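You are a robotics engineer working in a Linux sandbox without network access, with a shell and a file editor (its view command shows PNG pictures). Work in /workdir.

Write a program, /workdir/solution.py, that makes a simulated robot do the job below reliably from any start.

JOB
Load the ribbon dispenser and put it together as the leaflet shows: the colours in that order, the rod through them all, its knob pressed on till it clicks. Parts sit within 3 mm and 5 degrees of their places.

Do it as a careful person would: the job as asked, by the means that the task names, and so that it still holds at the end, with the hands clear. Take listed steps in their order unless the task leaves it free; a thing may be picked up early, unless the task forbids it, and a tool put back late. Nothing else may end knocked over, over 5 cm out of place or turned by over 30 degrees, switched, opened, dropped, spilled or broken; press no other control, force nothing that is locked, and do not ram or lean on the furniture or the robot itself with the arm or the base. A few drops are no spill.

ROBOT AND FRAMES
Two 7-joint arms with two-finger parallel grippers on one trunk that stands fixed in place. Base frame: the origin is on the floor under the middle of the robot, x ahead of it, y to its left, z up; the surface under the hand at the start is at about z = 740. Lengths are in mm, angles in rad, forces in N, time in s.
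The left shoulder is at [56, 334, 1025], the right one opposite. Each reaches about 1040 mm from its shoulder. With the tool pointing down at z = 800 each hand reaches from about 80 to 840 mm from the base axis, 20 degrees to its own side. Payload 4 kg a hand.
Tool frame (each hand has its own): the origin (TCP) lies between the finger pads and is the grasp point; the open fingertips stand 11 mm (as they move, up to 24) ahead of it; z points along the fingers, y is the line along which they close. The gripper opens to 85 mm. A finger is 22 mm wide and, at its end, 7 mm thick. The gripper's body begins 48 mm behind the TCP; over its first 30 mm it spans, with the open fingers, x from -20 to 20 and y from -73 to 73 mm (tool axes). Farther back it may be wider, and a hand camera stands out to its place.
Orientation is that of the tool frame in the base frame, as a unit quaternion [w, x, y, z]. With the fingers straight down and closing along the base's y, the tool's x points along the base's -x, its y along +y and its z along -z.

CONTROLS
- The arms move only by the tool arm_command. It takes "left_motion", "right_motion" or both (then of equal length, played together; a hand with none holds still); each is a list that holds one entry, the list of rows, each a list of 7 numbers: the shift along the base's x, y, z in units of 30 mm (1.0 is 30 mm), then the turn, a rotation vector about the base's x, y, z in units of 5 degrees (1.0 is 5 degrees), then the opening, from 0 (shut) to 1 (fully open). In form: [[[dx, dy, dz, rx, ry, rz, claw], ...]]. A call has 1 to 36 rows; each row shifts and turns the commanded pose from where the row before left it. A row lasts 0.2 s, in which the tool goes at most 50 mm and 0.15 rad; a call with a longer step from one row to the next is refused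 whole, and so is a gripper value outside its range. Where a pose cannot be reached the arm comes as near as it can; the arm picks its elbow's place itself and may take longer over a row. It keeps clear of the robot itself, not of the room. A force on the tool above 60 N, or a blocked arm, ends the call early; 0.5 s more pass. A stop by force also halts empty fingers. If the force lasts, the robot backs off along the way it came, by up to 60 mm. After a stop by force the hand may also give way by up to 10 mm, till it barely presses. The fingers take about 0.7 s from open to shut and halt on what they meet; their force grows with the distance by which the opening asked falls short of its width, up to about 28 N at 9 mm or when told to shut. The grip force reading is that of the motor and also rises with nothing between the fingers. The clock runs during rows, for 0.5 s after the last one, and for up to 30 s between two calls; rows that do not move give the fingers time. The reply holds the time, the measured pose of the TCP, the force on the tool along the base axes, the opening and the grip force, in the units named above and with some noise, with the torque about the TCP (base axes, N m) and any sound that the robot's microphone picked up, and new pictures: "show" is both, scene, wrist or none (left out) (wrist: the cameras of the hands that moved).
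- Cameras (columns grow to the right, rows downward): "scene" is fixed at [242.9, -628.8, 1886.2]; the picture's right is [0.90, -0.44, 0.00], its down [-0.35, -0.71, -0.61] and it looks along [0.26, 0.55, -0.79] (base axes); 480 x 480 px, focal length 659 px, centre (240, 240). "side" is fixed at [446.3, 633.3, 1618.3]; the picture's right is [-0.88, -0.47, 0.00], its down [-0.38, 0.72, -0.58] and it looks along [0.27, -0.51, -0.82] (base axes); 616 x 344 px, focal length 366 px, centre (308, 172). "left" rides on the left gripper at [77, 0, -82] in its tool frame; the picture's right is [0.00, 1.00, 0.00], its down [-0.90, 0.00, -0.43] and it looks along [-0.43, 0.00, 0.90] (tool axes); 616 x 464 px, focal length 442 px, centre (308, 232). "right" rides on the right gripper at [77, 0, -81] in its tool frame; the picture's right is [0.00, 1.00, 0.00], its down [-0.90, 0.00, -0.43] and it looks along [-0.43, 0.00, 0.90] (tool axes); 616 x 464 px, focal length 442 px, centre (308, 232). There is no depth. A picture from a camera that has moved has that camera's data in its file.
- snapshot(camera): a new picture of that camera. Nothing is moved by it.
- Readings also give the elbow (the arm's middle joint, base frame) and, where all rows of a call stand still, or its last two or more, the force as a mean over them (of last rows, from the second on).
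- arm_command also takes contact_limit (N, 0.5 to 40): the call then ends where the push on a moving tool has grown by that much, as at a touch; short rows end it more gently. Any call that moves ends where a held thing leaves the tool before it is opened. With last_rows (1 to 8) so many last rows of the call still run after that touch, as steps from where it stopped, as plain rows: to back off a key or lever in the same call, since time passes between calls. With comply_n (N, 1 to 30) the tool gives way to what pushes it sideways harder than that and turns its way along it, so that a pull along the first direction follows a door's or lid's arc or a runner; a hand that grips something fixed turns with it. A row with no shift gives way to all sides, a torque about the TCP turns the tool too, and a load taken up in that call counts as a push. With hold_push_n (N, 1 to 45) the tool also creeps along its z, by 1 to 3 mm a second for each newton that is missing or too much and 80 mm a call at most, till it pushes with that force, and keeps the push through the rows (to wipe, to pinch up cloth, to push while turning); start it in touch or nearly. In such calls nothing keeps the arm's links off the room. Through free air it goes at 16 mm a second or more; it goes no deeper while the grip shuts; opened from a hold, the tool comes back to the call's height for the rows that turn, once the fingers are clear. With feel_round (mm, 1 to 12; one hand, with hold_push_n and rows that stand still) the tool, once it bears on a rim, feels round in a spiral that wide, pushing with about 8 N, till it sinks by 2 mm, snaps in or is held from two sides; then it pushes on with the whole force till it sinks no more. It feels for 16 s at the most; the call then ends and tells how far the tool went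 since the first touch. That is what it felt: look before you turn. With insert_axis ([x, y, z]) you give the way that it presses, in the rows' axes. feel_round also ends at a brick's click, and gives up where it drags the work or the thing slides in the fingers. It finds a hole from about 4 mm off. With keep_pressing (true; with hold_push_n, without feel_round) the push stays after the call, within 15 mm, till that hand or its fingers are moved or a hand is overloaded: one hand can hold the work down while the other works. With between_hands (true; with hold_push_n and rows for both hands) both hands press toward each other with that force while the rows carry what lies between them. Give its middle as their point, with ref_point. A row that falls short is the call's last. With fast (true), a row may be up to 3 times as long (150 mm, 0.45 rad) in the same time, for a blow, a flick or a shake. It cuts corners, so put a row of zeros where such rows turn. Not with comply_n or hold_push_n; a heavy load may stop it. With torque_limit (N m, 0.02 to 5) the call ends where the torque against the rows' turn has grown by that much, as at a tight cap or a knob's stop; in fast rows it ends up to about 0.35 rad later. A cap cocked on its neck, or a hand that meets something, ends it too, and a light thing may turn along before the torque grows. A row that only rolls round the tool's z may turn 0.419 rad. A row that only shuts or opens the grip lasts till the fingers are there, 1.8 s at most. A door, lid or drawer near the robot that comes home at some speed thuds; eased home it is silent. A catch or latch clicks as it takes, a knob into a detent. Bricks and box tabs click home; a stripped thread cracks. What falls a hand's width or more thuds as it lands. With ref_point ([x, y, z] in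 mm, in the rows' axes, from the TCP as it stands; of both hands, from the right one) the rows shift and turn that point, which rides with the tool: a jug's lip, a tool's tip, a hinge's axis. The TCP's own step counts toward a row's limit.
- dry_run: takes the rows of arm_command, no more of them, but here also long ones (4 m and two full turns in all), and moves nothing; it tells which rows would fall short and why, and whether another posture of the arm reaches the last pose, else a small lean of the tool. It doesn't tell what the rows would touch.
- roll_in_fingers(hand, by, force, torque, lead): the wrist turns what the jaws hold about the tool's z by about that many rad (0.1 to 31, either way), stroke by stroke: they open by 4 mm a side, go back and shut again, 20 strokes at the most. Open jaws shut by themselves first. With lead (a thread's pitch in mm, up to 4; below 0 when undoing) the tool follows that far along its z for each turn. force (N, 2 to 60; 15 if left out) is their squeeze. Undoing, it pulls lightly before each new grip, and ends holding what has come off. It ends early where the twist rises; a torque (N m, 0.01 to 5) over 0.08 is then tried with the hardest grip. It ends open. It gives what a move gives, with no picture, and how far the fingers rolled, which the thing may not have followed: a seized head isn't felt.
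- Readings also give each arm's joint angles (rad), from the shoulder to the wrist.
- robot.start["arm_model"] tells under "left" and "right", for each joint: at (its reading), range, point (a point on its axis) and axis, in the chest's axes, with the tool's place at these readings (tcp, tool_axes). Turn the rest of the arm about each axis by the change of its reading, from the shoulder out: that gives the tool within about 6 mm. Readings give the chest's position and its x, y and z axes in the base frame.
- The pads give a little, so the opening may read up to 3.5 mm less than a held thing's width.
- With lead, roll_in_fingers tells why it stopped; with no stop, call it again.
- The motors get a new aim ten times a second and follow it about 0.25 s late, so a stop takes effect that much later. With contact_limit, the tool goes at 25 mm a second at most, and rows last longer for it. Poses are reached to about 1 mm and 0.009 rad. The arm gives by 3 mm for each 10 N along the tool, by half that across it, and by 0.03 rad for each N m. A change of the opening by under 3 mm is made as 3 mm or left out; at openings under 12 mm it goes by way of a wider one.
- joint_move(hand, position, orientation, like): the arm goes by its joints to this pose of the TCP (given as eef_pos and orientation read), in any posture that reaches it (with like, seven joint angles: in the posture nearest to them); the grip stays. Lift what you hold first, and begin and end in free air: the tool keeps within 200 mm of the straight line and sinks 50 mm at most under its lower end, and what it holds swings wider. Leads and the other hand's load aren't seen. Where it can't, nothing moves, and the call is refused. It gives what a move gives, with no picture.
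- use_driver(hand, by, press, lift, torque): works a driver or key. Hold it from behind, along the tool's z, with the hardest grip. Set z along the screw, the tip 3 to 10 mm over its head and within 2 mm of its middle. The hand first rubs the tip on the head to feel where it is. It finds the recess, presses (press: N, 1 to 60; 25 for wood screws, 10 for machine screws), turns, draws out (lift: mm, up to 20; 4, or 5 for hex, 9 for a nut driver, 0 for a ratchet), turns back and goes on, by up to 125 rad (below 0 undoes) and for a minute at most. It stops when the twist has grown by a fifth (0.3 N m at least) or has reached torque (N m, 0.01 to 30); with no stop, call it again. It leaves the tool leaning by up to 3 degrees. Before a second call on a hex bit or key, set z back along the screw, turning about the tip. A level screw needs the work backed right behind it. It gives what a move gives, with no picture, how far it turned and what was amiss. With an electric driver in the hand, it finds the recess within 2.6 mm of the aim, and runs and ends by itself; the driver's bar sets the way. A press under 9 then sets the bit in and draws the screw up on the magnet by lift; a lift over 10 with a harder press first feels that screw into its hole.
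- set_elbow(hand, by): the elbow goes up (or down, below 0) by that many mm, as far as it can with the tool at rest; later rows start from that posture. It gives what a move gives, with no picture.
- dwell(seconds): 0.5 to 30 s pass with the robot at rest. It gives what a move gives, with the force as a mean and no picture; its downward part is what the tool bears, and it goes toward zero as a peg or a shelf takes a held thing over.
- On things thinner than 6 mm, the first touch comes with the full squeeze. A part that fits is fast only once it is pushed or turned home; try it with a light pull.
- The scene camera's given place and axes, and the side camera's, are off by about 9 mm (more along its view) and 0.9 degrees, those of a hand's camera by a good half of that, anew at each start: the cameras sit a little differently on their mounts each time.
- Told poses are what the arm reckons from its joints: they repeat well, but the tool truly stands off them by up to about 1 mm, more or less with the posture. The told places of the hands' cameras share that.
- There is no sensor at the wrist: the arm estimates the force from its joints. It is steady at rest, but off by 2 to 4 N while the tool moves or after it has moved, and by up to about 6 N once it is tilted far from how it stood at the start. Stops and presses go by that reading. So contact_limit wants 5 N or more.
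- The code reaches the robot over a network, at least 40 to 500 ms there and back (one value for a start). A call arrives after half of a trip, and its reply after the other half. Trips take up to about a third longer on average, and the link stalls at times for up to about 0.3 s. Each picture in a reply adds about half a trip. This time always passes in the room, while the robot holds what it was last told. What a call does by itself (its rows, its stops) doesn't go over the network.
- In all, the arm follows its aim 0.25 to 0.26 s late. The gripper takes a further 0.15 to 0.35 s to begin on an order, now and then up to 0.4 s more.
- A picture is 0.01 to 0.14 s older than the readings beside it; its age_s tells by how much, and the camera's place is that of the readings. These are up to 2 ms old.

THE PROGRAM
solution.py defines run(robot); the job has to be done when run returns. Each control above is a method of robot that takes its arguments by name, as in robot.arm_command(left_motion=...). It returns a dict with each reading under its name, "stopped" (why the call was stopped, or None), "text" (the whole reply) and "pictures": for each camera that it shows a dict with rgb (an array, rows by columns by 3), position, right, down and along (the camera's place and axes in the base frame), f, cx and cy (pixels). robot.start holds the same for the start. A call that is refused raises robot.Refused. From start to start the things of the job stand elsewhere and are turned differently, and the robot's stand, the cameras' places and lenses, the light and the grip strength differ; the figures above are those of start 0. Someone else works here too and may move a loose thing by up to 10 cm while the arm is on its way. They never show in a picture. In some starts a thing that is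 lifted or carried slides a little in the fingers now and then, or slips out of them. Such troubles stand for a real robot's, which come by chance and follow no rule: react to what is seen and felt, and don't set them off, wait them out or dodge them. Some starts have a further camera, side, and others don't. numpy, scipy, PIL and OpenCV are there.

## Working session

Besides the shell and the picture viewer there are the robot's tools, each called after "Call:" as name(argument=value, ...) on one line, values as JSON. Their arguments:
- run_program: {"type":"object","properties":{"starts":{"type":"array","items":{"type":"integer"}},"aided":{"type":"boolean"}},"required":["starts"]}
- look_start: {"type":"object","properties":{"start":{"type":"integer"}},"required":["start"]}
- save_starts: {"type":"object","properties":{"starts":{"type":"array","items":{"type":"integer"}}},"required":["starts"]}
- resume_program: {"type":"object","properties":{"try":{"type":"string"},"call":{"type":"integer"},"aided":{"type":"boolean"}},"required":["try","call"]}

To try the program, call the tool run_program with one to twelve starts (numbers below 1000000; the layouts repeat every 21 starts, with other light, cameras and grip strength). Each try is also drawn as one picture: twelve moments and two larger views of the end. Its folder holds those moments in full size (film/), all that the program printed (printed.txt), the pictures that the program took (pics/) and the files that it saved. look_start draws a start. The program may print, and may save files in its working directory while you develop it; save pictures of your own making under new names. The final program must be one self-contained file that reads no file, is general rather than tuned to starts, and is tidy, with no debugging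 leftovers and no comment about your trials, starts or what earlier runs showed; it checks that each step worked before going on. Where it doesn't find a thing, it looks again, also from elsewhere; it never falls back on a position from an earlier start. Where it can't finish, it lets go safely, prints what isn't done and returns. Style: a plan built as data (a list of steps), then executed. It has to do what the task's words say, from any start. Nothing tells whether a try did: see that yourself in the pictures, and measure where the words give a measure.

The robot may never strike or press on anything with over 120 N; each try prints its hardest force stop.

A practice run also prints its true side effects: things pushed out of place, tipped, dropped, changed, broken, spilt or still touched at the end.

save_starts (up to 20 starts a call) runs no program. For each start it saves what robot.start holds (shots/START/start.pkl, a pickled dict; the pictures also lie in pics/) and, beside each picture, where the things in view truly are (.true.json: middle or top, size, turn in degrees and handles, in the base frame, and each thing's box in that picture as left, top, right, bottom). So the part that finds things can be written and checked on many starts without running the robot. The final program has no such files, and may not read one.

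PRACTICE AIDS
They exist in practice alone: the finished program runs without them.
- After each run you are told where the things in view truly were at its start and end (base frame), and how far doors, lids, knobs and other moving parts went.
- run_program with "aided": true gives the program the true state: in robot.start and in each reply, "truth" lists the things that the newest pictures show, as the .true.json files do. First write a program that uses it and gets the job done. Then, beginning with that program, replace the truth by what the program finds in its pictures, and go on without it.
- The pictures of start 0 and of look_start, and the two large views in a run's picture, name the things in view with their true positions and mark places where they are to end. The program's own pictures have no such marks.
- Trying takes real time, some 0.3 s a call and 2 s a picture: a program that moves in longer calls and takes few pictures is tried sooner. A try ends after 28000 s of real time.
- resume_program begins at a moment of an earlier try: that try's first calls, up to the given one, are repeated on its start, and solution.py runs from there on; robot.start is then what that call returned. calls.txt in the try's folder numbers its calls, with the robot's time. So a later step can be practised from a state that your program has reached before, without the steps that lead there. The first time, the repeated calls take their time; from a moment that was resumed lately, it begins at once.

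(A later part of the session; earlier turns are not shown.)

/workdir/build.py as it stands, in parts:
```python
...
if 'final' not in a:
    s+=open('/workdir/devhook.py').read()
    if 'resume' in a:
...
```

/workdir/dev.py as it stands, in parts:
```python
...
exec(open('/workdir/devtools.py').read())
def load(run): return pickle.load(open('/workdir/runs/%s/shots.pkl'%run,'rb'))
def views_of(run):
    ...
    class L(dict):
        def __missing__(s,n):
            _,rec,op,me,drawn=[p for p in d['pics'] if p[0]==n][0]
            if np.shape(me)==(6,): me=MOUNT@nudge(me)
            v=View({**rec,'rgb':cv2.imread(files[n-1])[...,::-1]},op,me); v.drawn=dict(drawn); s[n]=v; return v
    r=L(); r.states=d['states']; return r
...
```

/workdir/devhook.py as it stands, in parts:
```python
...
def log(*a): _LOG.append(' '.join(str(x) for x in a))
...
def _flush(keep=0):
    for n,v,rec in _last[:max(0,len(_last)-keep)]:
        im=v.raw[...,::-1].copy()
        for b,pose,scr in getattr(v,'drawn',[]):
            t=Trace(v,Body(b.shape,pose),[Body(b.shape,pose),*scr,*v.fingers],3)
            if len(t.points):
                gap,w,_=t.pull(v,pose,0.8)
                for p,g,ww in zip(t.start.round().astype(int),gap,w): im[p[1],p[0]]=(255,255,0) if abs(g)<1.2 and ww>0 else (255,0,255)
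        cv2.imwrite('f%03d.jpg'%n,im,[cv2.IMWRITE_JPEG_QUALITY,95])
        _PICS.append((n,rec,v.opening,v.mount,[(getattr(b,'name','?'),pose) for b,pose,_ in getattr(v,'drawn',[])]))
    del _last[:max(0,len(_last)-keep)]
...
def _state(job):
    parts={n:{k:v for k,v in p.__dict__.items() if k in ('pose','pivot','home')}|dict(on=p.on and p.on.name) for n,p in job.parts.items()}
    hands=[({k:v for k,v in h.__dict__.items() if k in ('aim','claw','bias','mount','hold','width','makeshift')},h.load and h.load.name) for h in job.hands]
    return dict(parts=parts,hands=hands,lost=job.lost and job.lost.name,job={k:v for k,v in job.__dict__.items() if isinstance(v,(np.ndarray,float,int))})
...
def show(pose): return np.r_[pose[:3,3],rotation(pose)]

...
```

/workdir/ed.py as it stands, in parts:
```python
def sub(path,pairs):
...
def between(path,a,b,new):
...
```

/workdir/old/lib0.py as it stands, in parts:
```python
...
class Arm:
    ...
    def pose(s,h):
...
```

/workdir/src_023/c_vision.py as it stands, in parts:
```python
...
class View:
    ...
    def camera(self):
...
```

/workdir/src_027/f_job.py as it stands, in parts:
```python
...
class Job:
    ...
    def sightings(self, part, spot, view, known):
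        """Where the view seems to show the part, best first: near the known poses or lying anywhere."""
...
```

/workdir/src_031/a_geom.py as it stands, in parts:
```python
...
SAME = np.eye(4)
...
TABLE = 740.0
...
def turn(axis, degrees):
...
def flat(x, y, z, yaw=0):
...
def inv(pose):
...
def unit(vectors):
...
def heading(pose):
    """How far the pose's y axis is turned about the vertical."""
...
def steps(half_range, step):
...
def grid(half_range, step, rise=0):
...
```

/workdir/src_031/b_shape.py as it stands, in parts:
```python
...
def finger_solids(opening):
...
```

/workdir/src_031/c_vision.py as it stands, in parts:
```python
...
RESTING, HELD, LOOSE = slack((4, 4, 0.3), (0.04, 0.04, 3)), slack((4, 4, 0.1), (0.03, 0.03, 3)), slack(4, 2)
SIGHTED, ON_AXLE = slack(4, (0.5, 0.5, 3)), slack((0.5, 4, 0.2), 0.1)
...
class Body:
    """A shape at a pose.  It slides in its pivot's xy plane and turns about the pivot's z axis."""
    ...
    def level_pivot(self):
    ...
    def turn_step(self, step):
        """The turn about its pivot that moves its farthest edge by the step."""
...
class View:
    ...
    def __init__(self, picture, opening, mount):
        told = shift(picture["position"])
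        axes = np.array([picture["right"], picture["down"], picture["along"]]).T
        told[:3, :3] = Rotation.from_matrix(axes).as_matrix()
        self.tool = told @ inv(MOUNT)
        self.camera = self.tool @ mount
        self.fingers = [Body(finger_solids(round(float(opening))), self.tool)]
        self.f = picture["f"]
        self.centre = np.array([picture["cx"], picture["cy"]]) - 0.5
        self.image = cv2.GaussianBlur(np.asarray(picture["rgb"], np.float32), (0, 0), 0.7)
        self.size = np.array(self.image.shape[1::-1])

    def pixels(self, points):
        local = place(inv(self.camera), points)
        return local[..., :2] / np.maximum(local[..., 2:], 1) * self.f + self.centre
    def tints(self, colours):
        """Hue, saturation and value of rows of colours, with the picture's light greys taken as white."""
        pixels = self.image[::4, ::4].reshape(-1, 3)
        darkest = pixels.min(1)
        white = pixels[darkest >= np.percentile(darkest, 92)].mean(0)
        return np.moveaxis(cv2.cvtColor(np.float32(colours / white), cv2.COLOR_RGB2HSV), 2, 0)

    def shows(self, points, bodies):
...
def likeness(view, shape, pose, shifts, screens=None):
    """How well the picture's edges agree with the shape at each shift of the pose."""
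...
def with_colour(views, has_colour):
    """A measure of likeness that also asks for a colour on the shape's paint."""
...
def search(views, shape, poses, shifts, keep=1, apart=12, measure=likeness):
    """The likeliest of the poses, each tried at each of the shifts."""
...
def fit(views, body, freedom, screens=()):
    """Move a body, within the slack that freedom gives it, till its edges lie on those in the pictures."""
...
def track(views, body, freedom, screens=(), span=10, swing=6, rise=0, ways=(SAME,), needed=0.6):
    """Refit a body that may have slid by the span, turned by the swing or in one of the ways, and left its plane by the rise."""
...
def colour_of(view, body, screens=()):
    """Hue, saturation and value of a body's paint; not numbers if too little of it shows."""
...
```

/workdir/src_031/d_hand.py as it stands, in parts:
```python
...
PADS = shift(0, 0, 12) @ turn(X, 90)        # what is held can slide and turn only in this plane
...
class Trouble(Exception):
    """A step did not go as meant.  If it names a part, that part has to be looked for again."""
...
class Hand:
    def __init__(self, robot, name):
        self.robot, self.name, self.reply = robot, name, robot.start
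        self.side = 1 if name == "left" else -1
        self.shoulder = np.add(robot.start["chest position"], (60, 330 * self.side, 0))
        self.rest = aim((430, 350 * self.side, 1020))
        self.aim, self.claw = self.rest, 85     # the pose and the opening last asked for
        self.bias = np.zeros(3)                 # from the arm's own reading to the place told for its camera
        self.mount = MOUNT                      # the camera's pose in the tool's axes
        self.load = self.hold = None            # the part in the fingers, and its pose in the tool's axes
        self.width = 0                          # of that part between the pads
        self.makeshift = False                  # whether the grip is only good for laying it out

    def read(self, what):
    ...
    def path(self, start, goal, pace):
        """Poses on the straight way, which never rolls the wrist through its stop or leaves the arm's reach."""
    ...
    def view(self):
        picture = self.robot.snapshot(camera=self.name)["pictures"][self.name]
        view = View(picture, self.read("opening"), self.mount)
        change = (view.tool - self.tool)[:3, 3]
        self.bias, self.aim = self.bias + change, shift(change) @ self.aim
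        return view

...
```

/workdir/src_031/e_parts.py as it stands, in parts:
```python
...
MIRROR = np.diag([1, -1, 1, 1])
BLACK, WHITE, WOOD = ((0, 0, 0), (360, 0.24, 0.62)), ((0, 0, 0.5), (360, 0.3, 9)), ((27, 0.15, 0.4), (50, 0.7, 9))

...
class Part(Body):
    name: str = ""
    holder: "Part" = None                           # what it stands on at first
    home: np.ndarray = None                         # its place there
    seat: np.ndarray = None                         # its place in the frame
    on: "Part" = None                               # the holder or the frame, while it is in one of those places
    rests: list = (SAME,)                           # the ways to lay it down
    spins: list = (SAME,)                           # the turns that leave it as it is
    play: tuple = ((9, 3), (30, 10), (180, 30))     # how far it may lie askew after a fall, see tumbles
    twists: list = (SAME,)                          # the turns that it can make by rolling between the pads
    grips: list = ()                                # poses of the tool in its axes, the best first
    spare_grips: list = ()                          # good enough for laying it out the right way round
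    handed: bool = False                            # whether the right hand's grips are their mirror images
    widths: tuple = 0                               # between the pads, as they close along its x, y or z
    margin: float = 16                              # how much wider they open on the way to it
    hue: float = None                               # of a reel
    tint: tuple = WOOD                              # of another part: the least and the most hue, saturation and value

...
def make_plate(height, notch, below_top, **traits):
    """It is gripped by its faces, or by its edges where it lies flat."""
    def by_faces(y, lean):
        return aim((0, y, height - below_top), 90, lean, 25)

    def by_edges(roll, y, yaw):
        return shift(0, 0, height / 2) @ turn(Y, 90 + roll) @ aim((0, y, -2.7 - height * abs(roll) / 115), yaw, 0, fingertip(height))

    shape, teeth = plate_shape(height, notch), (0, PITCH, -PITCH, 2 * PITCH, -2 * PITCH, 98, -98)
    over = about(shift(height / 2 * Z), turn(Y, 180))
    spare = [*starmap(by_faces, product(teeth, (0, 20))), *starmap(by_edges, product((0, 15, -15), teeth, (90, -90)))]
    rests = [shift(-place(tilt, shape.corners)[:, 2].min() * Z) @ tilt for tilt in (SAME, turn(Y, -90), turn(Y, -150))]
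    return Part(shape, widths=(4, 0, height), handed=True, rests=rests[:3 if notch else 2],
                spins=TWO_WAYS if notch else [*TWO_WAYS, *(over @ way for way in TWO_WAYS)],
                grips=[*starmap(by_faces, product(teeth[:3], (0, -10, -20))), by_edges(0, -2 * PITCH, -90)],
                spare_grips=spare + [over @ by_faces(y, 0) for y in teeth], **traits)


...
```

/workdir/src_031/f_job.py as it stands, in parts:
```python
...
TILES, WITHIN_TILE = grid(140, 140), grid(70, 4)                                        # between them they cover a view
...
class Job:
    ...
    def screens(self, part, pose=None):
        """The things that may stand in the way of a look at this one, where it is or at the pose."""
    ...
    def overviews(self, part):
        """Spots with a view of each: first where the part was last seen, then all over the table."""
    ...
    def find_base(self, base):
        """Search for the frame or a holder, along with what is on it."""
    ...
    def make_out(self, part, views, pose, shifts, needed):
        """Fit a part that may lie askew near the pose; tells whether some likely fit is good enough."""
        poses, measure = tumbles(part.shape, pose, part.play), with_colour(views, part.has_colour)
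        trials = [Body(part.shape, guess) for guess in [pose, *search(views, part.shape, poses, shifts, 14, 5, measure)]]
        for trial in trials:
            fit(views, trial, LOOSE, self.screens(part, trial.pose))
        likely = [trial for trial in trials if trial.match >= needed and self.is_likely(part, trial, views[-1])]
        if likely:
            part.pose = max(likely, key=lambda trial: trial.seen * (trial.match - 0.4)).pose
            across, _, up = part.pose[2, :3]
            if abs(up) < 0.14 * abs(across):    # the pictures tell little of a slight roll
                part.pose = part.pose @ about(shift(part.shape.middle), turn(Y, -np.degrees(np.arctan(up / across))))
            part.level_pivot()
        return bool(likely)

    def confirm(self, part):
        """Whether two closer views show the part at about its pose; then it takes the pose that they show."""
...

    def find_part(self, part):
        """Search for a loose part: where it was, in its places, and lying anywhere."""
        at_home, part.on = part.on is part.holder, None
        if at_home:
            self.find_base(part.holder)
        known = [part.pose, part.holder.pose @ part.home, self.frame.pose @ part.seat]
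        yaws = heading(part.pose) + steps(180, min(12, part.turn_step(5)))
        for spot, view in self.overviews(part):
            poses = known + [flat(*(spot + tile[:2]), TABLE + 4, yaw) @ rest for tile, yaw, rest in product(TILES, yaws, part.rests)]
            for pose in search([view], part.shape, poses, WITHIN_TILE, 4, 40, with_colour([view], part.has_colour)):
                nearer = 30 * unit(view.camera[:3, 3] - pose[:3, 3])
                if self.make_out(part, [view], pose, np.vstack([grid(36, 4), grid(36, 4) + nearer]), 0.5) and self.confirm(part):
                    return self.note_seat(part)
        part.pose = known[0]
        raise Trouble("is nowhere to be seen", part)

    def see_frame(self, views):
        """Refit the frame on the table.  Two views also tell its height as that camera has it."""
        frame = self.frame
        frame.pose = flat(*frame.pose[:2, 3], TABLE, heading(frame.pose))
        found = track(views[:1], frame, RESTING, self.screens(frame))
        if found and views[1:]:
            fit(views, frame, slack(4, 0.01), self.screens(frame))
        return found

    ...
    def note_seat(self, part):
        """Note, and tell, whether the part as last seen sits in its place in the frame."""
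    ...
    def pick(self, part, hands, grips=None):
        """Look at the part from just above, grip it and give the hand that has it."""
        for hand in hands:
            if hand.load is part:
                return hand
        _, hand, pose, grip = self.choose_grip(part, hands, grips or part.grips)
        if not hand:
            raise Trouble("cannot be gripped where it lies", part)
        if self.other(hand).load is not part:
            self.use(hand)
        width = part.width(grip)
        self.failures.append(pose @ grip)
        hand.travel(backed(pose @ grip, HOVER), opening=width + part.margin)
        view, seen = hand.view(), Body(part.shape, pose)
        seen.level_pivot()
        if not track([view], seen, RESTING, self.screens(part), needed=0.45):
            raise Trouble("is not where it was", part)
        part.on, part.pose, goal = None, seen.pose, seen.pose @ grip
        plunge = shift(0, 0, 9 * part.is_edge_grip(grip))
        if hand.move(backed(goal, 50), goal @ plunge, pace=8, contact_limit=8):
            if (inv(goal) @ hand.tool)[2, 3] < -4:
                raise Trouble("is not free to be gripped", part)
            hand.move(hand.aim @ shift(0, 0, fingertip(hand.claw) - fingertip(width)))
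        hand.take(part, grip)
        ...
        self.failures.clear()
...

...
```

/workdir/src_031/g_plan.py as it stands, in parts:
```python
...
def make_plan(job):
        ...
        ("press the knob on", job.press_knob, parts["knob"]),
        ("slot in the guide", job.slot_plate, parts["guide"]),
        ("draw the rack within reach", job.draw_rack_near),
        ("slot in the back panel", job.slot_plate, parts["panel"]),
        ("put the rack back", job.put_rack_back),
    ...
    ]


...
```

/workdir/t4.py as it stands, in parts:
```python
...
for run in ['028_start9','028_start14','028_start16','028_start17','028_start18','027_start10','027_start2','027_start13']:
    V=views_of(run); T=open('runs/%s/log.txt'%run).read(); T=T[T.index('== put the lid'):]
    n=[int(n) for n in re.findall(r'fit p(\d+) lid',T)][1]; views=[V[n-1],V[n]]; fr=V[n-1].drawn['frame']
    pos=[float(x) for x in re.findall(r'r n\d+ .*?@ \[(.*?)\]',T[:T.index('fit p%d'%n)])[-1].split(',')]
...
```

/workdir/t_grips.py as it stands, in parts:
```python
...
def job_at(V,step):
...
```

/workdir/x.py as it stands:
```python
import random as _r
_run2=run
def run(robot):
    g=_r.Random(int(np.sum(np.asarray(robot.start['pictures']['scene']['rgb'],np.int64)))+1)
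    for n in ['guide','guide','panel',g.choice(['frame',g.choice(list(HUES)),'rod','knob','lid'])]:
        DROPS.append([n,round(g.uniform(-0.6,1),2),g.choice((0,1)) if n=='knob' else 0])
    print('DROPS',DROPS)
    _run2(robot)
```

```bash
cd /workdir && ./C 032_start26 515 596 175 | grep -v ' n1 d\[0. 0. 0.\]'
```

```text
 c515 t1502 l n7 d[12.1 -9.1 169.6] r[-1.3 -25.1 6.1] @ [666.0, 354.5, 1011.7] F [-1.5, 0.3, 1.2] o 85.2 
 fit p140 rack OK m0.99 n426 [728.38 353.63 737.91 -0.23 0.41 -6.09]
== put the lid on (call 516, t1502)
 c517 t1505 l n8 d[-235.4 -4.1 7.8] r[0. 25.1 0.] @ [431.0, 349.8, 1019.7] F [-0.5, 0.0, -0.3] o 85.2 
 c518 t1510 r n13 d[408.2 67.9 -156.] r[0.2 -16. 1.5] @ [838.4, -280.0, 862.5] F [0.3, 0.0, 2.7] o 39.6 
 fit p141 lid OK m0.93 n295 [841.41 -282.4 760.07 0.01 -0. 1.47]
 c520 t1514 r n10 d[-0.2 -0.6 -70.5] @ [838.2, -281.6, 793.5] F [1.8, -0.8, 3.1] o 39.6 {'cl': 8} 
 c522 t1517 r n6 d[-0.5 -0.2 84.5] r[0. 0. -0.2] @ [838.3, -282.1, 879.1] F [0.9, -0.6, 1.3] o 21.6 
 c523 t1521 r n16 d[-342.9 275. 27.] r[-0.1 0. -0.5] @ [494.5, -7.4, 905.8] F [1.3, 0.1, 1.7] o 21.6 
 c524 t1524 l n9 d[-44.8 -187.6 -26.9] r[0. -44. 0.] @ [385.9, 162.5, 993.2] F [0.3, -0.1, 0.4] o 85.2 
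 c527 t1529 l n0 d[0. 0. 0.] @ [429.7, 350.1, 1020.0] F [-0.3, 0.0, 0.9] o 85.2 
 c528 t1532 l n8 d[116.9 -187.6 2.5] r[0. 8. 0.] @ [547.2, 163.1, 1023.2] F [-2.0, 1.8, 0.6] o 85.2 
 fit p143 frame OK m0.76 n401 [498.08 -10.03 739.93 -0.03 0.01 0.81]
 fit p143 lid OK m0.73 n213 [497.11 -9.42 873.28 -0.48 -0.44 0.93]
 c530 t1535 r n1 d[0.4 -1.1 -0.2] r[0.5 0.3 -0.1] @ [494.8, -8.8, 905.4] F [0.3, -0.4, 0.8] o 21.6 
 c531 t1537 r n8 d[-0. 0.3 -43.5] r[-0.2 0. 0.] @ [494.2, -8.6, 861.4] F [1.2, 0.2, 3.1] o 21.6 
 c532 t1539 r n5 d[0.5 0.1 -13.] @ [494.9, -8.3, 859.4] F [0.7, 1.0, 4.7] o 21.6 {'cl': 7} ["STOP 4 : the force on the tool changed by as much as was asked; the commanded pose
 c533 t1540 r n1 d[1.9 0.6 2.2] r[-0. 0.2 0.6] @ [497.1, -8.2, 861.5] F [0.1, 0.1, 2.7] o 21.6 
 c534 t1541 r n5 d[-0. -0. -13.] @ [496.9, -7.6, 859.3] F [-0.3, 0.1, 3.7] o 21.6 {'cl': 7} ["STOP 4 : the force on the tool changed by as much as was asked; the commanded pos
 c535 t1542 r n2 d[-2.8 -0.1 2.3] r[0.2 -0.2 -1.2] @ [493.3, -7.9, 861.4] F [0.1, 0.3, 2.5] o 21.6 
 c536 t1544 r n5 d[0. -0. -13.] @ [493.9, -7.4, 859.4] F [0.5, -0.2, 3.6] o 21.6 {'cl': 7} ["STOP 4 : the force on the tool changed by as much as was asked; the commanded pose
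 c537 t1545 r n3 d[4.2 -0.3 2.2] r[-0.1 -0. 2.1] @ [498.0, -8.7, 861.4] F [0.7, -0.2, 1.2] o 21.6 
 c538 t1547 r n5 d[-0. 0.2 -13.] @ [498.3, -8.6, 859.2] F [0.1, -0.8, 3.0] o 21.6 {'cl': 7} ["STOP 4 : the force on the tool changed by as much as was asked; the commanded pos
 c539 t1548 r n3 d[-5.5 0.9 2.4] r[-0.2 -0. -2.6] @ [492.7, -7.3, 861.7] F [0.9, -1.1, 1.8] o 21.6 
 c540 t1550 r n5 d[-0. -0. -13.] r[0. 0. -0.1] @ [492.2, -6.9, 858.3] F [-0.4, -1.5, 3.3] o 21.6 {'cl': 7} ["STOP 4 : the force on the tool changed by as much as was asked; th
 c541 t1551 r n2 d[5.5 -0.8 3.3] r[-0.3 0.1 1.1] @ [498.0, -7.7, 861.3] F [-0.1, -0.4, 2.5] o 21.6 
 c542 t1552 r n5 d[-0. -0. -13.] r[0.2 0. -0.] @ [498.4, -7.1, 859.1] F [-0.9, -0.8, 3.6] o 21.6 {'cl': 7} ["STOP 4 : the force on the tool changed by as much as was asked; th
 c543 t1553 r n1 d[-5.1 -0.7 2.5] r[0.3 0.1 0.2] @ [492.7, -8.9, 861.5] F [0.3, -0.8, 1.7] o 21.6 
 c544 t1554 r n5 d[-0. 0.3 -13.] @ [492.8, -8.4, 859.0] F [-0.2, -0.9, 3.4] o 21.6 {'cl': 7} ["STOP 4 : the force on the tool changed by as much as was asked; the commanded po
 c545 t1555 r n1 d[2.6 2.9 2.6] r[0.1 0.1 0.1] @ [495.6, -5.5, 860.6] F [0.3, -1.0, 2.1] o 21.6 
 c546 t1557 r n5 d[-0. -0. -12.8] @ [495.4, -5.7, 859.1] F [-0.5, -1.3, 2.7] o 21.6 {'cl': 7} ["STOP 4 : the force on the tool changed by as much as was asked; the commanded p
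 c547 t1558 r n1 d[0.1 -4.2 2.5] r[0.1 0.2 0.1] @ [495.2, -10.5, 862.0] F [1.2, -0.5, 2.5] o 21.6 
 c548 t1559 r n5 d[-0. -0. -13.] r[0. -0.3 0.] @ [495.5, -10.2, 860.0] F [1.2, -1.4, 5.5] o 21.6 {'cl': 7} ["STOP 4 : the force on the tool changed by as much as was asked; th
 c549 t1560 r n2 d[3.5 2.5 1.6] r[-0.6 -0.3 0.6] @ [498.5, -7.7, 860.8] F [1.1, -0.6, 4.3] o 21.6 
 c550 t1562 r n5 d[-0. -0. -13.] @ [498.9, -7.7, 859.6] F [1.2, -1.3, 6.0] o 21.6 {'cl': 7} ["STOP 4 : the force on the tool changed by as much as was asked; the commanded pos
 c551 t1563 r n1 d[-4.3 -0.1 2.] r[-0.1 0.1 0.2] @ [494.8, -8.1, 861.8] F [2.0, -0.3, 2.8] o 21.6 
 c552 t1564 r n5 d[-0. -0. -13.] r[0.5 -0. 0.] @ [494.7, -7.6, 859.4] F [1.4, -0.6, 4.0] o 21.6 {'cl': 7} ["STOP 4 : the force on the tool changed by as much as was asked; the
 c553 t1565 r n1 d[2. 2.1 2.2] r[0.2 -0.1 -0.3] @ [496.7, -5.6, 861.1] F [1.3, -0.9, 1.8] o 21.6 
 c554 t1567 r n5 d[-0. -0. -13.] @ [497.1, -5.6, 859.4] F [1.6, -1.4, 2.5] o 21.6 {'cl': 7} ["STOP 4 : the force on the tool changed by as much as was asked; the commanded pos
 c555 t1568 r n1 d[-0.3 -4.3 2.2] r[0.3 -0.1 0.2] @ [496.0, -10.3, 861.5] F [1.2, 0.2, 1.2] o 21.6 
 c556 t1569 r n5 d[0. -0. -13.] r[-0.1 -0. 0.] @ [496.6, -9.9, 859.5] F [1.1, -0.4, 4.0] o 21.6 {'cl': 7} ["STOP 3 : the force on the tool changed by as much as was asked; the
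 c557 t1570 r n2 d[-0.3 2.2 2.1] r[0. 0.2 -1.1] @ [495.7, -7.8, 860.8] F [1.2, -1.0, 1.9] o 21.6 
 c558 t1571 r n5 d[-0. -0. -13.] r[-0. -0. -0.2] @ [496.0, -6.8, 859.3] F [0.2, -1.1, 2.5] o 21.6 {'cl': 7} ["STOP 4 : the force on the tool changed by as much as was asked; t
 c559 t1572 r n1 d[-4.1 -0.9 2.3] r[-0.2 0.2 -0.4] @ [492.2, -8.5, 861.2] F [1.2, -0.7, 0.7] o 21.6 
 c560 t1574 r n5 d[-0. -0. -13.] @ [492.2, -8.3, 855.6] F [0.4, -1.0, 3.1] o 21.6 {'cl': 7} ["STOP 5 : the force on the tool changed by as much as was asked; the commanded pos
 c561 t1575 r n2 d[1.9 2.8 6.] r[-0.6 -0.2 0.1] @ [494.5, -5.0, 861.9] F [0.9, -0.7, 1.1] o 21.6 
 c562 t1576 r n5 d[-0. -0. -13.] @ [493.8, -5.2, 858.7] F [0.7, -1.1, 3.5] o 21.6 {'cl': 7} ["STOP 4 : the force on the tool changed by as much as was asked; the commanded pos
 c563 t1577 r n1 d[0.4 -4.7 2.9] r[0.7 0.3 0.] @ [494.3, -10.9, 862.0] F [0.6, -1.4, 1.8] o 21.6 
 c564 t1579 r n5 d[-0. 0.2 -13.] r[0. -0.3 0.] @ [494.4, -10.3, 858.6] F [0.3, -1.3, 3.5] o 21.6 {'cl': 7} ["STOP 4 : the force on the tool changed by as much as was asked; th
 c565 t1580 r n4 d[0. 0. 30.] @ [494.1, -10.4, 889.0] F [0.9, -1.7, 2.4] o 21.6 
!! TROUBLE the lid did not find the pegs
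== recover put the lid on#565
== put the lid on (call 566, t1582)
 c567 t1583 r n1 d[-0.3 -0.1 0.4] r[0.3 0.3 -0.] @ [494.3, -10.6, 889.3] F [1.1, -2.4, 2.4] o 21.6 
 c568 t1584 r n2 d[1.4 2.7 16.1] r[-0.4 -0.5 0.7] @ [495.5, -7.9, 905.5] F [1.1, 0.0, 1.5] o 21.6 
 c569 t1587 l n10 d[-162.5 -1.6 -28.9] r[0. -52. -0.] @ [384.8, 160.7, 994.0] F [-1.1, -0.9, -0.1] o 85.2 
 c571 t1591 l n10 d[162.2 -0.1 29.3] r[-0. 52. 0.] @ [546.8, 160.3, 1023.1] F [-1.3, 1.4, 0.3] o 85.2 
 fit p145 frame OK m0.73 n430 [498.4 -9.86 739.91 -0.03 0.01 1.07]
 fit p145 lid OK m0.76 n226 [495.97 -9.76 870.03 0.44 -2.22 5.69]
 c573 t1595 r n5 d[3.7 0.5 2.7] r[-0.2 2.1 -4.7] @ [498.6, -7.7, 907.6] F [1.8, -1.0, 2.1] o 21.6 
 c574 t1598 l n10 d[-162.4 -0.1 -30.] r[0. -52. 0.] @ [384.7, 160.4, 993.9] F [-1.4, 0.9, 0.8] o 85.2 
 c576 t1602 l n10 d[161.8 -0.2 29.8] r[0. 52. 0.] @ [546.4, 160.7, 1023.4] F [-0.6, 1.3, -0.4] o 85.2 
 fit p147 frame OK m0.78 n432 [498.48 -10.01 739.89 -0.03 0. 0.97]
 fit p147 lid OK m0.90 n219 [497.57 -9.88 873.88 -0.35 1.67 0.53]
 c578 t1606 r n2 d[-1. -0.1 -1.5] r[0.2 -1.6 0.1] @ [497.9, -7.7, 906.2] F [1.9, -0.2, 2.7] o 21.6 
 c579 t1609 l n10 d[-161.3 0.5 -29.3] r[0. -52. 0.] @ [384.8, 161.3, 993.8] F [-0.1, -0.5, -0.3] o 85.2 
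 c581 t1613 l n10 d[161.6 -0.1 29.6] r[0. 52. 0.] @ [546.6, 161.4, 1023.5] F [0.1, 0.2, -0.7] o 85.2 
 fit p149 frame OK m0.75 n432 [498.51 -9.94 739.92 -0.04 0.01 1.03]
 fit p149 lid OK m0.91 n219 [497.54 -9.23 873.04 0.15 0.95 0.75]
 c583 t1616 r n1 d[-0.2 -0.3 -0.4] r[-0.2 -0.7 0.2] @ [498.4, -7.3, 905.6] F [0.9, 0.0, 2.4] o 21.6 
 c584 t1618 r n8 d[-0. -0. -43.5] @ [498.1, -8.2, 862.5] F [0.2, -0.3, 2.2] o 21.6 
 c585 t1620 r n5 d[-0. -0. -13.] @ [498.1, -8.0, 851.9] F [-0.9, -1.8, 8.0] o 21.6 {'cl': 7} 
 c587 t1622 r n2 d[0. 0. 70.] @ [497.7, -8.4, 919.8] F [0.7, -1.0, 2.9] o 40.4 
 c588 t1625 r n11 d[-67.5 -341.2 98.] r[-0. 15.8 3.9] @ [430.4, -348.9, 1017.6] F [0.5, 1.4, 2.7] o 40.4 
 c589 t1627 l n6 d[2.7 -140. -25.1] @ [548.8, 21.1, 998.1] F [-0.2, 0.5, 0.6] o 85.2 
 c591 t1631 l n10 d[-162.3 -0.2 -29.1] r[-0. -52. 0.] @ [387.2, 21.0, 969.9] F [1.3, 0.8, 0.9] o 85.2 
 fit p151 frame OK m0.84 n696 [497.6 -9.09 739.5 0.01 0.01 1.2]
 fit p151 lid OK m0.87 n757 [497.63 -9.94 817.71 -0.05 0.06 1.21]
== take the hands clear (call 592, t1631)
 c595 t1638 l n10 d[43.6 329. 51.5] r[-0. 44. 0.] @ [429.3, 350.8, 1021.3] F [-0.2, 0.8, 0.5] o 85.2 
 c596 t1639 r n3 d[0. 0. 0.2] @ [430.4, -349.0, 1017.6] F [0.7, -0.1, 2.2] o 40.4 
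```

```bash
cd /workdir && R=runs/032_start26; python montage.py v/m.png 3 0.8 $R/f139.jpg $R/f140.jpg $R/f141.jpg $R/f143.jpg $R/f144.jpg $R/f145.jpg
```

```text
(no output)
```

View /workdir/v/m.png

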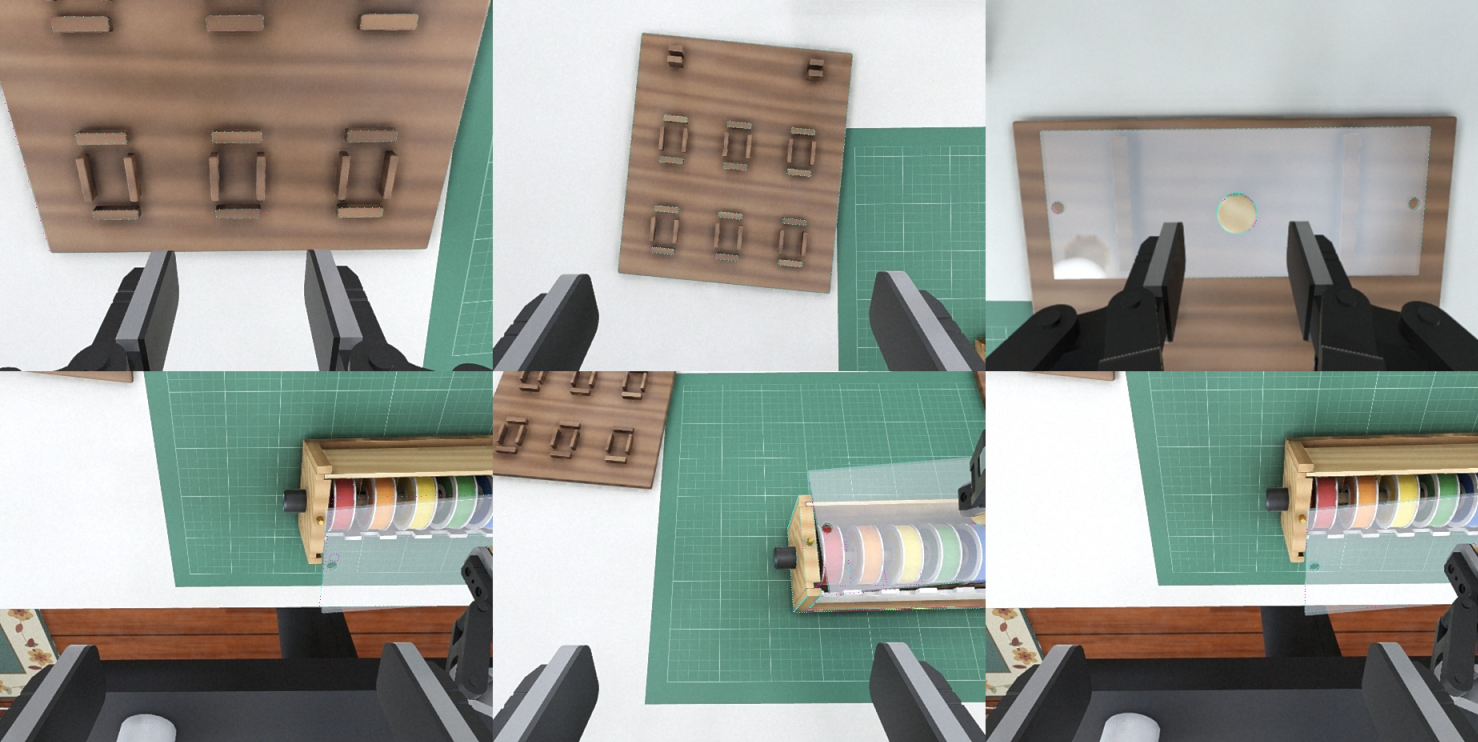

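```bash
cd /workdir && cat > t7.py <<'E'
from t_grips import *
def go(run,pics):
    V=views_of(run); job=job_at(V,'put the lid'); p=job.parts['lid']; vs=[V[n] for n in pics]; p.on=None
    job.frame.pose=vs[0].drawn['frame']; p.pose=vs[0].drawn['lid']; hand=p.pose@p.grips[2]
    scr=[Body(finger_solids(22),hand),*job.screens(p)]; piv=p.grips[2]@PADS; t=time.time()
    for a in steps(10,2):
        b=Body(p.shape,p.pose@turn(Z,a),piv); fit(vs,b,SIGHTED,scr); print(a,'m%.2f n%d'%(b.match,b.seen),show(b.pose).round(1), 'like %.3f'%sum(likeness(v,p.shape,b.pose,np.zeros((1,3)),scr)[0] for v in vs))
    print(time.time()-t)
go('032_start26',(142,143)); go('032_start26',(144,145))
E
python t7.py; R=runs/032_start26; python montage.py v/m.png 2 1.2 $R/f142.jpg $R/f143.jpg
```

```text
-10 m0.23 n222 [495.3 -10.4 869.9  -0.6   0.9  -9.1] like -0.010
-8 m0.21 n225 [495.   -8.7 870.8  -0.4   2.6  -7.2] like 0.116
-6 m0.25 n210 [493.6  -7.8 873.9  -0.2   1.7  -4.9] like 0.337
-4 m0.59 n211 [496.   -9.5 873.2  -0.4   0.6  -0.4] like 0.893
-2 m0.73 n214 [496.7  -9.5 873.6  -0.7  -0.4   0.6] like 0.933
0 m0.72 n215 [497.1  -9.5 873.6  -0.7  -0.4   0.9] like 0.929
2 m0.53 n214 [497.7  -7.7 874.8   0.6  -2.2   3.3] like 1.126
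4 m0.62 n219 [499.2  -7.8 874.    0.   -1.6   5. ] like 1.011
6 m0.55 n220 [499.3  -8.1 873.8  -0.5  -2.4   6.2] like 0.871
8 m0.38 n224 [499.5  -9.3 872.   -1.1  -2.3   8. ] like 0.641
10 m0.21 n215 [496.8 -10.2 870.7  -0.5  -0.9  10.5] like 0.090
1.2982466220855713
-10 m0.30 n229 [493.   -9.2 870.5   1.1   2.9  -3.9] like 0.346
-8 m0.42 n228 [493.8  -9.6 871.2   1.2  -0.4  -1.5] like 0.498
-6 m0.48 n225 [496.  -10.4 873.    0.1  -0.4  -0. ] like 0.458
-4 m0.48 n231 [493.4 -10.6 869.5  -0.3  -0.9   1. ] like 0.689
-2 m0.68 n233 [495.6 -10.4 869.6  -0.   -2.    4.9] like 1.095
0 m0.83 n231 [495.2  -9.4 871.4   0.5  -0.1   5.3] like 1.147
2 m0.82 n231 [495.4  -9.4 871.4   0.5  -0.1   5.5] like 1.144
4 m0.35 n240 [497.7  -9.5 869.8   0.3  -2.1   9.1] like 0.706
6 m0.27 n243 [497.3  -9.3 869.2   0.5  -5.1  11.6] like 0.362
8 m0.22 n242 [497.4  -8.4 870.3   0.9  -6.2  13.6] like 0.230
10 m0.22 n243 [497.5 -10.9 866.7   0.6  -4.1  15.5] like 0.169
1.2104980945587158
```

View /workdir/v/m.png

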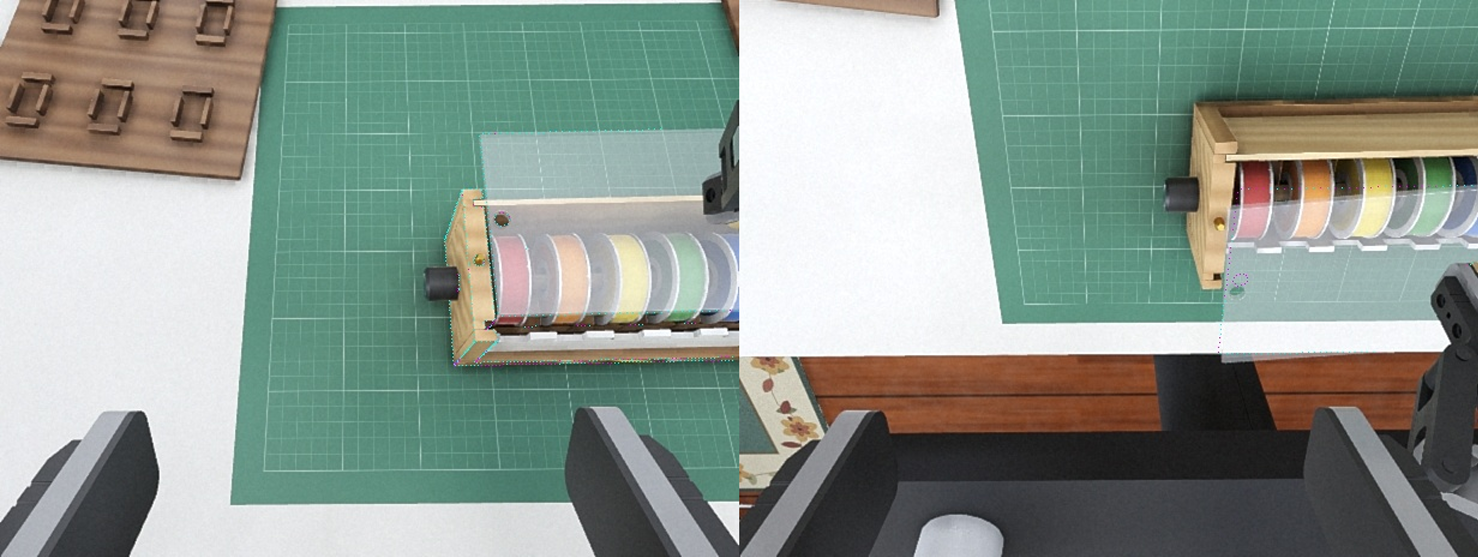

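```bash
cd /workdir && python - <<'E'
from ed import *
sub('src/c_vision.py',[
('''        self.size = np.array(self.image.shape[1::-1])
''','''        self.size = np.array(self.image.shape[1::-1])
        colours = self.image[::4, ::4].reshape(-1, 3)
        self.white = colours[colours.min(1) >= np.percentile(colours.min(1), 92)].mean(0)
'''),
('''        """Hue, saturation and value of rows of colours, with the picture's light greys taken as white."""
        pixels = self.image[::4, ::4].reshape(-1, 3)
        darkest = pixels.min(1)
        white = pixels[darkest >= np.percentile(darkest, 92)].mean(0)
        return np.moveaxis(cv2.cvtColor(np.float32(colours / white), cv2.COLOR_RGB2HSV), 2, 0)
''','''        """Hue, saturation and value of rows of colours."""
        return np.moveaxis(cv2.cvtColor(np.float32(colours / self.white), cv2.COLOR_RGB2HSV), 2, 0)
''')])
sub('src/d_hand.py',[
('''        self.load = self.hold = None ''','''        self.whites = []                        # the lightest grey in each of its pictures
        self.load = self.hold = None '''),
('''        change = (view.tool - self.tool)[:3, 3]
''','''        self.whites.append(view.white)
        view.white = np.median(self.whites, axis=0)
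        change = (view.tool - self.tool)[:3, 3]
''')])
sub('src/e_parts.py',[
('''    twists: list = (SAME,) ''','''    leans: list = (SAME,)                           # the tilts that it may stand at
    twists: list = (SAME,) '''),
('''handed=True, rests=rests[:3 if notch else 2],
''','''handed=True, rests=rests[:3 if notch else 2],
                leans=[turn(Y, angle) for angle in steps(3, 1.5)],
''')])
sub('src/f_job.py',[
('track([view], seen, RESTING, self.screens(part), needed=0.45)','track([view], seen, RESTING, self.screens(part), ways=part.leans, needed=0.45)'),
('''            part.pose = max(likely, key=lambda trial: trial.seen * (trial.match - 0.4)).pose
''','''            best = max(likely, key=lambda trial: trial.seen * (trial.match - 0.4))
            part.pose, part.match = best.pose, best.match
''')])
between('src/f_job.py','    def find_part(self, part):','    def see_frame(self, views):','''    def sightings(self, part):
        """Poses that the part may have, each with its match: where it was, in its places, and lying anywhere."""
        known = [part.pose, part.holder.pose @ part.home, self.frame.pose @ part.seat]
        yaws = heading(part.pose) + steps(180, min(12, part.turn_step(5)))
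        for spot, view in self.overviews(part):
            poses = known + [flat(*(spot + tile[:2]), TABLE + 4, yaw) @ rest for tile, yaw, rest in product(TILES, yaws, part.rests)]
            for pose in search([view], part.shape, poses, WITHIN_TILE, 4, 40, with_colour([view], part.has_colour)):
                nearer = 30 * unit(view.camera[:3, 3] - pose[:3, 3])
                if self.make_out(part, [view], pose, np.vstack([grid(36, 4), grid(36, 4) + nearer]), 0.5) and self.confirm(part):
                    yield part.pose, part.match

    def find_part(self, part):
        """Search for a loose part till a sighting leaves no doubt, or else take the best one."""
        at_home, part.on = part.on is part.holder, None
        if at_home:
            self.find_base(part.holder)
        best = part.pose, 0
        for sighting in self.sightings(part):
            best = max(best, sighting, key=lambda each: each[1])
            if best[1] > 0.74:
                break
        part.pose, match = best
        if not match:
            raise Trouble("is nowhere to be seen", part)
        part.level_pivot()
        self.note_seat(part)

''')
sub('devhook.py',[("_PICS.append((n,rec,v.opening,v.mount,","rec['white']=v.white; _PICS.append((n,rec,v.opening,v.mount,"),("'bias','mount',","'bias','mount','whites',")])
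sub('dev.py',[("v.drawn=dict(drawn);","v.white=rec.get('white',WH.get(run,v.white)); v.drawn=dict(drawn);"),("def load(run)","WH={'032_start26':np.array([245,246,247.])}\ndef load(run)")])
E
python - <<'E'
import sys; sys.path.insert(0,'/workdir')
import os; os.chdir('/workdir')
from t_grips import *
V=views_of('032_start26'); job=job_at(V,'#248'); p=job.parts['panel']; p.on=None
for pics in ((56,57),(58,59)):
    vs=[V[n] for n in pics]; p.pose=vs[0].drawn['panel']; print(job.make_out(p,vs,p.pose,grid(7,2.3,7),0.6),p.match,colour_of(vs[1],p))
E
```

```text
True 0.8760330578512396 [40.44  0.22  1.  ]
True 0.9041322314049587 [41.43  0.22  1.03]
```

```bash
cd /workdir && sed -i 's/((27, 0.15, 0.4), (50, 0.7, 9))/((25, 0.12, 0.4), (52, 0.7, 9))/' src/e_parts.py && cat > t7.py <<'E'
from t_grips import *
import re
def go(run,step,name):
    L=open('runs/%s/log.txt'%run).read(); pic=int(re.search(r'fit p(\d+) '+name,L[L.index('== '+step):])[1])
    V=views_of(run); job=job_at(V,step); p=job.parts[name]; v=V[pic]; out=[]
    for ways in ((SAME,),p.leans):
        t=time.time(); b=Body(p.shape,p.pose); b.level_pivot(); ok=track([v],b,RESTING,job.screens(p),needed=0.1,ways=ways)
        out.append('m%.2f n%d %s %.1fs'%(b.match,b.seen,show(inv(p.pose)@b.pose).round(1),time.time()-t))
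    print(run,name,' | '.join(out))
for r in range(24,30):
    go('032_start%d'%r,'slot in the back','panel'); go('032_start%d'%r,'slot in the guide','guide')
E
python t7.py; python build.py extra x.py
```

```text
032_start24 panel m0.99 n162 [ 1.5  2.  -0.   0.  -0.   0. ] 0.4s | m0.99 n162 [ 1.5  2.  -0.   0.  -0.   0. ] 0.2s
032_start24 guide m1.00 n235 [-0.3 -1.2  0.  -0.   0.   0. ] 0.5s | m1.00 n235 [-0.3 -1.2  0.  -0.   0.   0. ] 0.5s
032_start25 panel m1.00 n251 [ 0.3  2.7 -0.   0.   0.   0.2] 0.4s | m1.00 n251 [ 0.3  2.7 -0.   0.   0.   0.2] 0.2s
032_start25 guide m0.98 n259 [ 0.3 -2.4  0.1 -0.   0.   0. ] 0.5s | m0.98 n259 [ 0.3 -2.4  0.1 -0.   0.   0. ] 0.5s
032_start26 panel m0.35 n172 [ 0.3  3.6  0.  -0.   0.  -0.4] 0.4s | m0.78 n246 [ 1.5  7.6 -0.2 -0.  -3.   0. ] 0.2s
032_start26 guide m0.98 n316 [-0.9 -1.1 -0.  -0.  -0.  -0. ] 0.4s | m0.98 n316 [-0.9 -1.1 -0.  -0.  -0.  -0. ] 0.4s
032_start27 panel m0.92 n260 [ 0.9  1.7  0.   0.  -0.   0. ] 0.4s | m0.92 n260 [ 0.9  1.7  0.   0.  -0.   0. ] 0.2s
032_start27 guide m0.98 n317 [ 0.3 -1.5 -0.  -0.   0.  -0. ] 0.4s | m0.98 n317 [ 0.3 -1.5 -0.  -0.   0.  -0. ] 0.5s
032_start28 panel m0.97 n254 [ 0.8  3.3  0.1  0.  -0.  -0. ] 0.4s | m0.97 n254 [ 0.8  3.3  0.1  0.  -0.  -0. ] 0.2s
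032_start28 guide m0.98 n325 [ 0.2 -1.9  0.1 -0.   0.  -0.1] 0.5s | m0.98 n325 [ 0.2 -1.9  0.1 -0.   0.  -0.1] 0.7s
032_start29 panel m0.98 n252 [-0.5  3.3  0.1  0.   0.1  0.1] 0.3s | m1.00 n251 [ 1.2  3.2  0.   0.  -1.4  0. ] 0.2s
032_start29 guide m1.00 n305 [-0.2 -1.4 -0.2 -0.   0.  -0. ] 0.5s | m1.00 n305 [-0.2 -1.4 -0.2 -0.   0.  -0. ] 0.7s
1668 lines
```

```bash
cd /workdir && sed -i 's/steps(3, 1.5)/steps(3, 1)/' src/e_parts.py && python t7.py | grep -E '26|29'; python build.py extra x.py
```

```text
032_start26 panel m0.35 n172 [ 0.3  3.6  0.  -0.   0.  -0.4] 0.4s | m0.78 n246 [ 1.5  7.6 -0.2 -0.  -3.   0. ] 0.3s
032_start26 guide m0.98 n316 [-0.9 -1.1 -0.  -0.  -0.  -0. ] 0.4s | m0.98 n316 [-0.9 -1.1 -0.  -0.  -0.  -0. ] 0.5s
032_start27 panel m0.92 n260 [ 0.9  1.7  0.   0.  -0.   0. ] 0.4s | m0.94 n171 [ 2.   1.8  0.   0.  -1.  -0. ] 0.3s
032_start29 panel m0.98 n252 [-0.5  3.3  0.1  0.   0.1  0.1] 0.4s | m0.97 n252 [-0.5  3.1  0.   0.   0.1  0.1] 0.3s
032_start29 guide m1.00 n305 [-0.2 -1.4 -0.2 -0.   0.  -0. ] 0.5s | m1.00 n305 [-0.2 -1.4 -0.2 -0.   0.  -0. ] 1.0s
1668 lines
```

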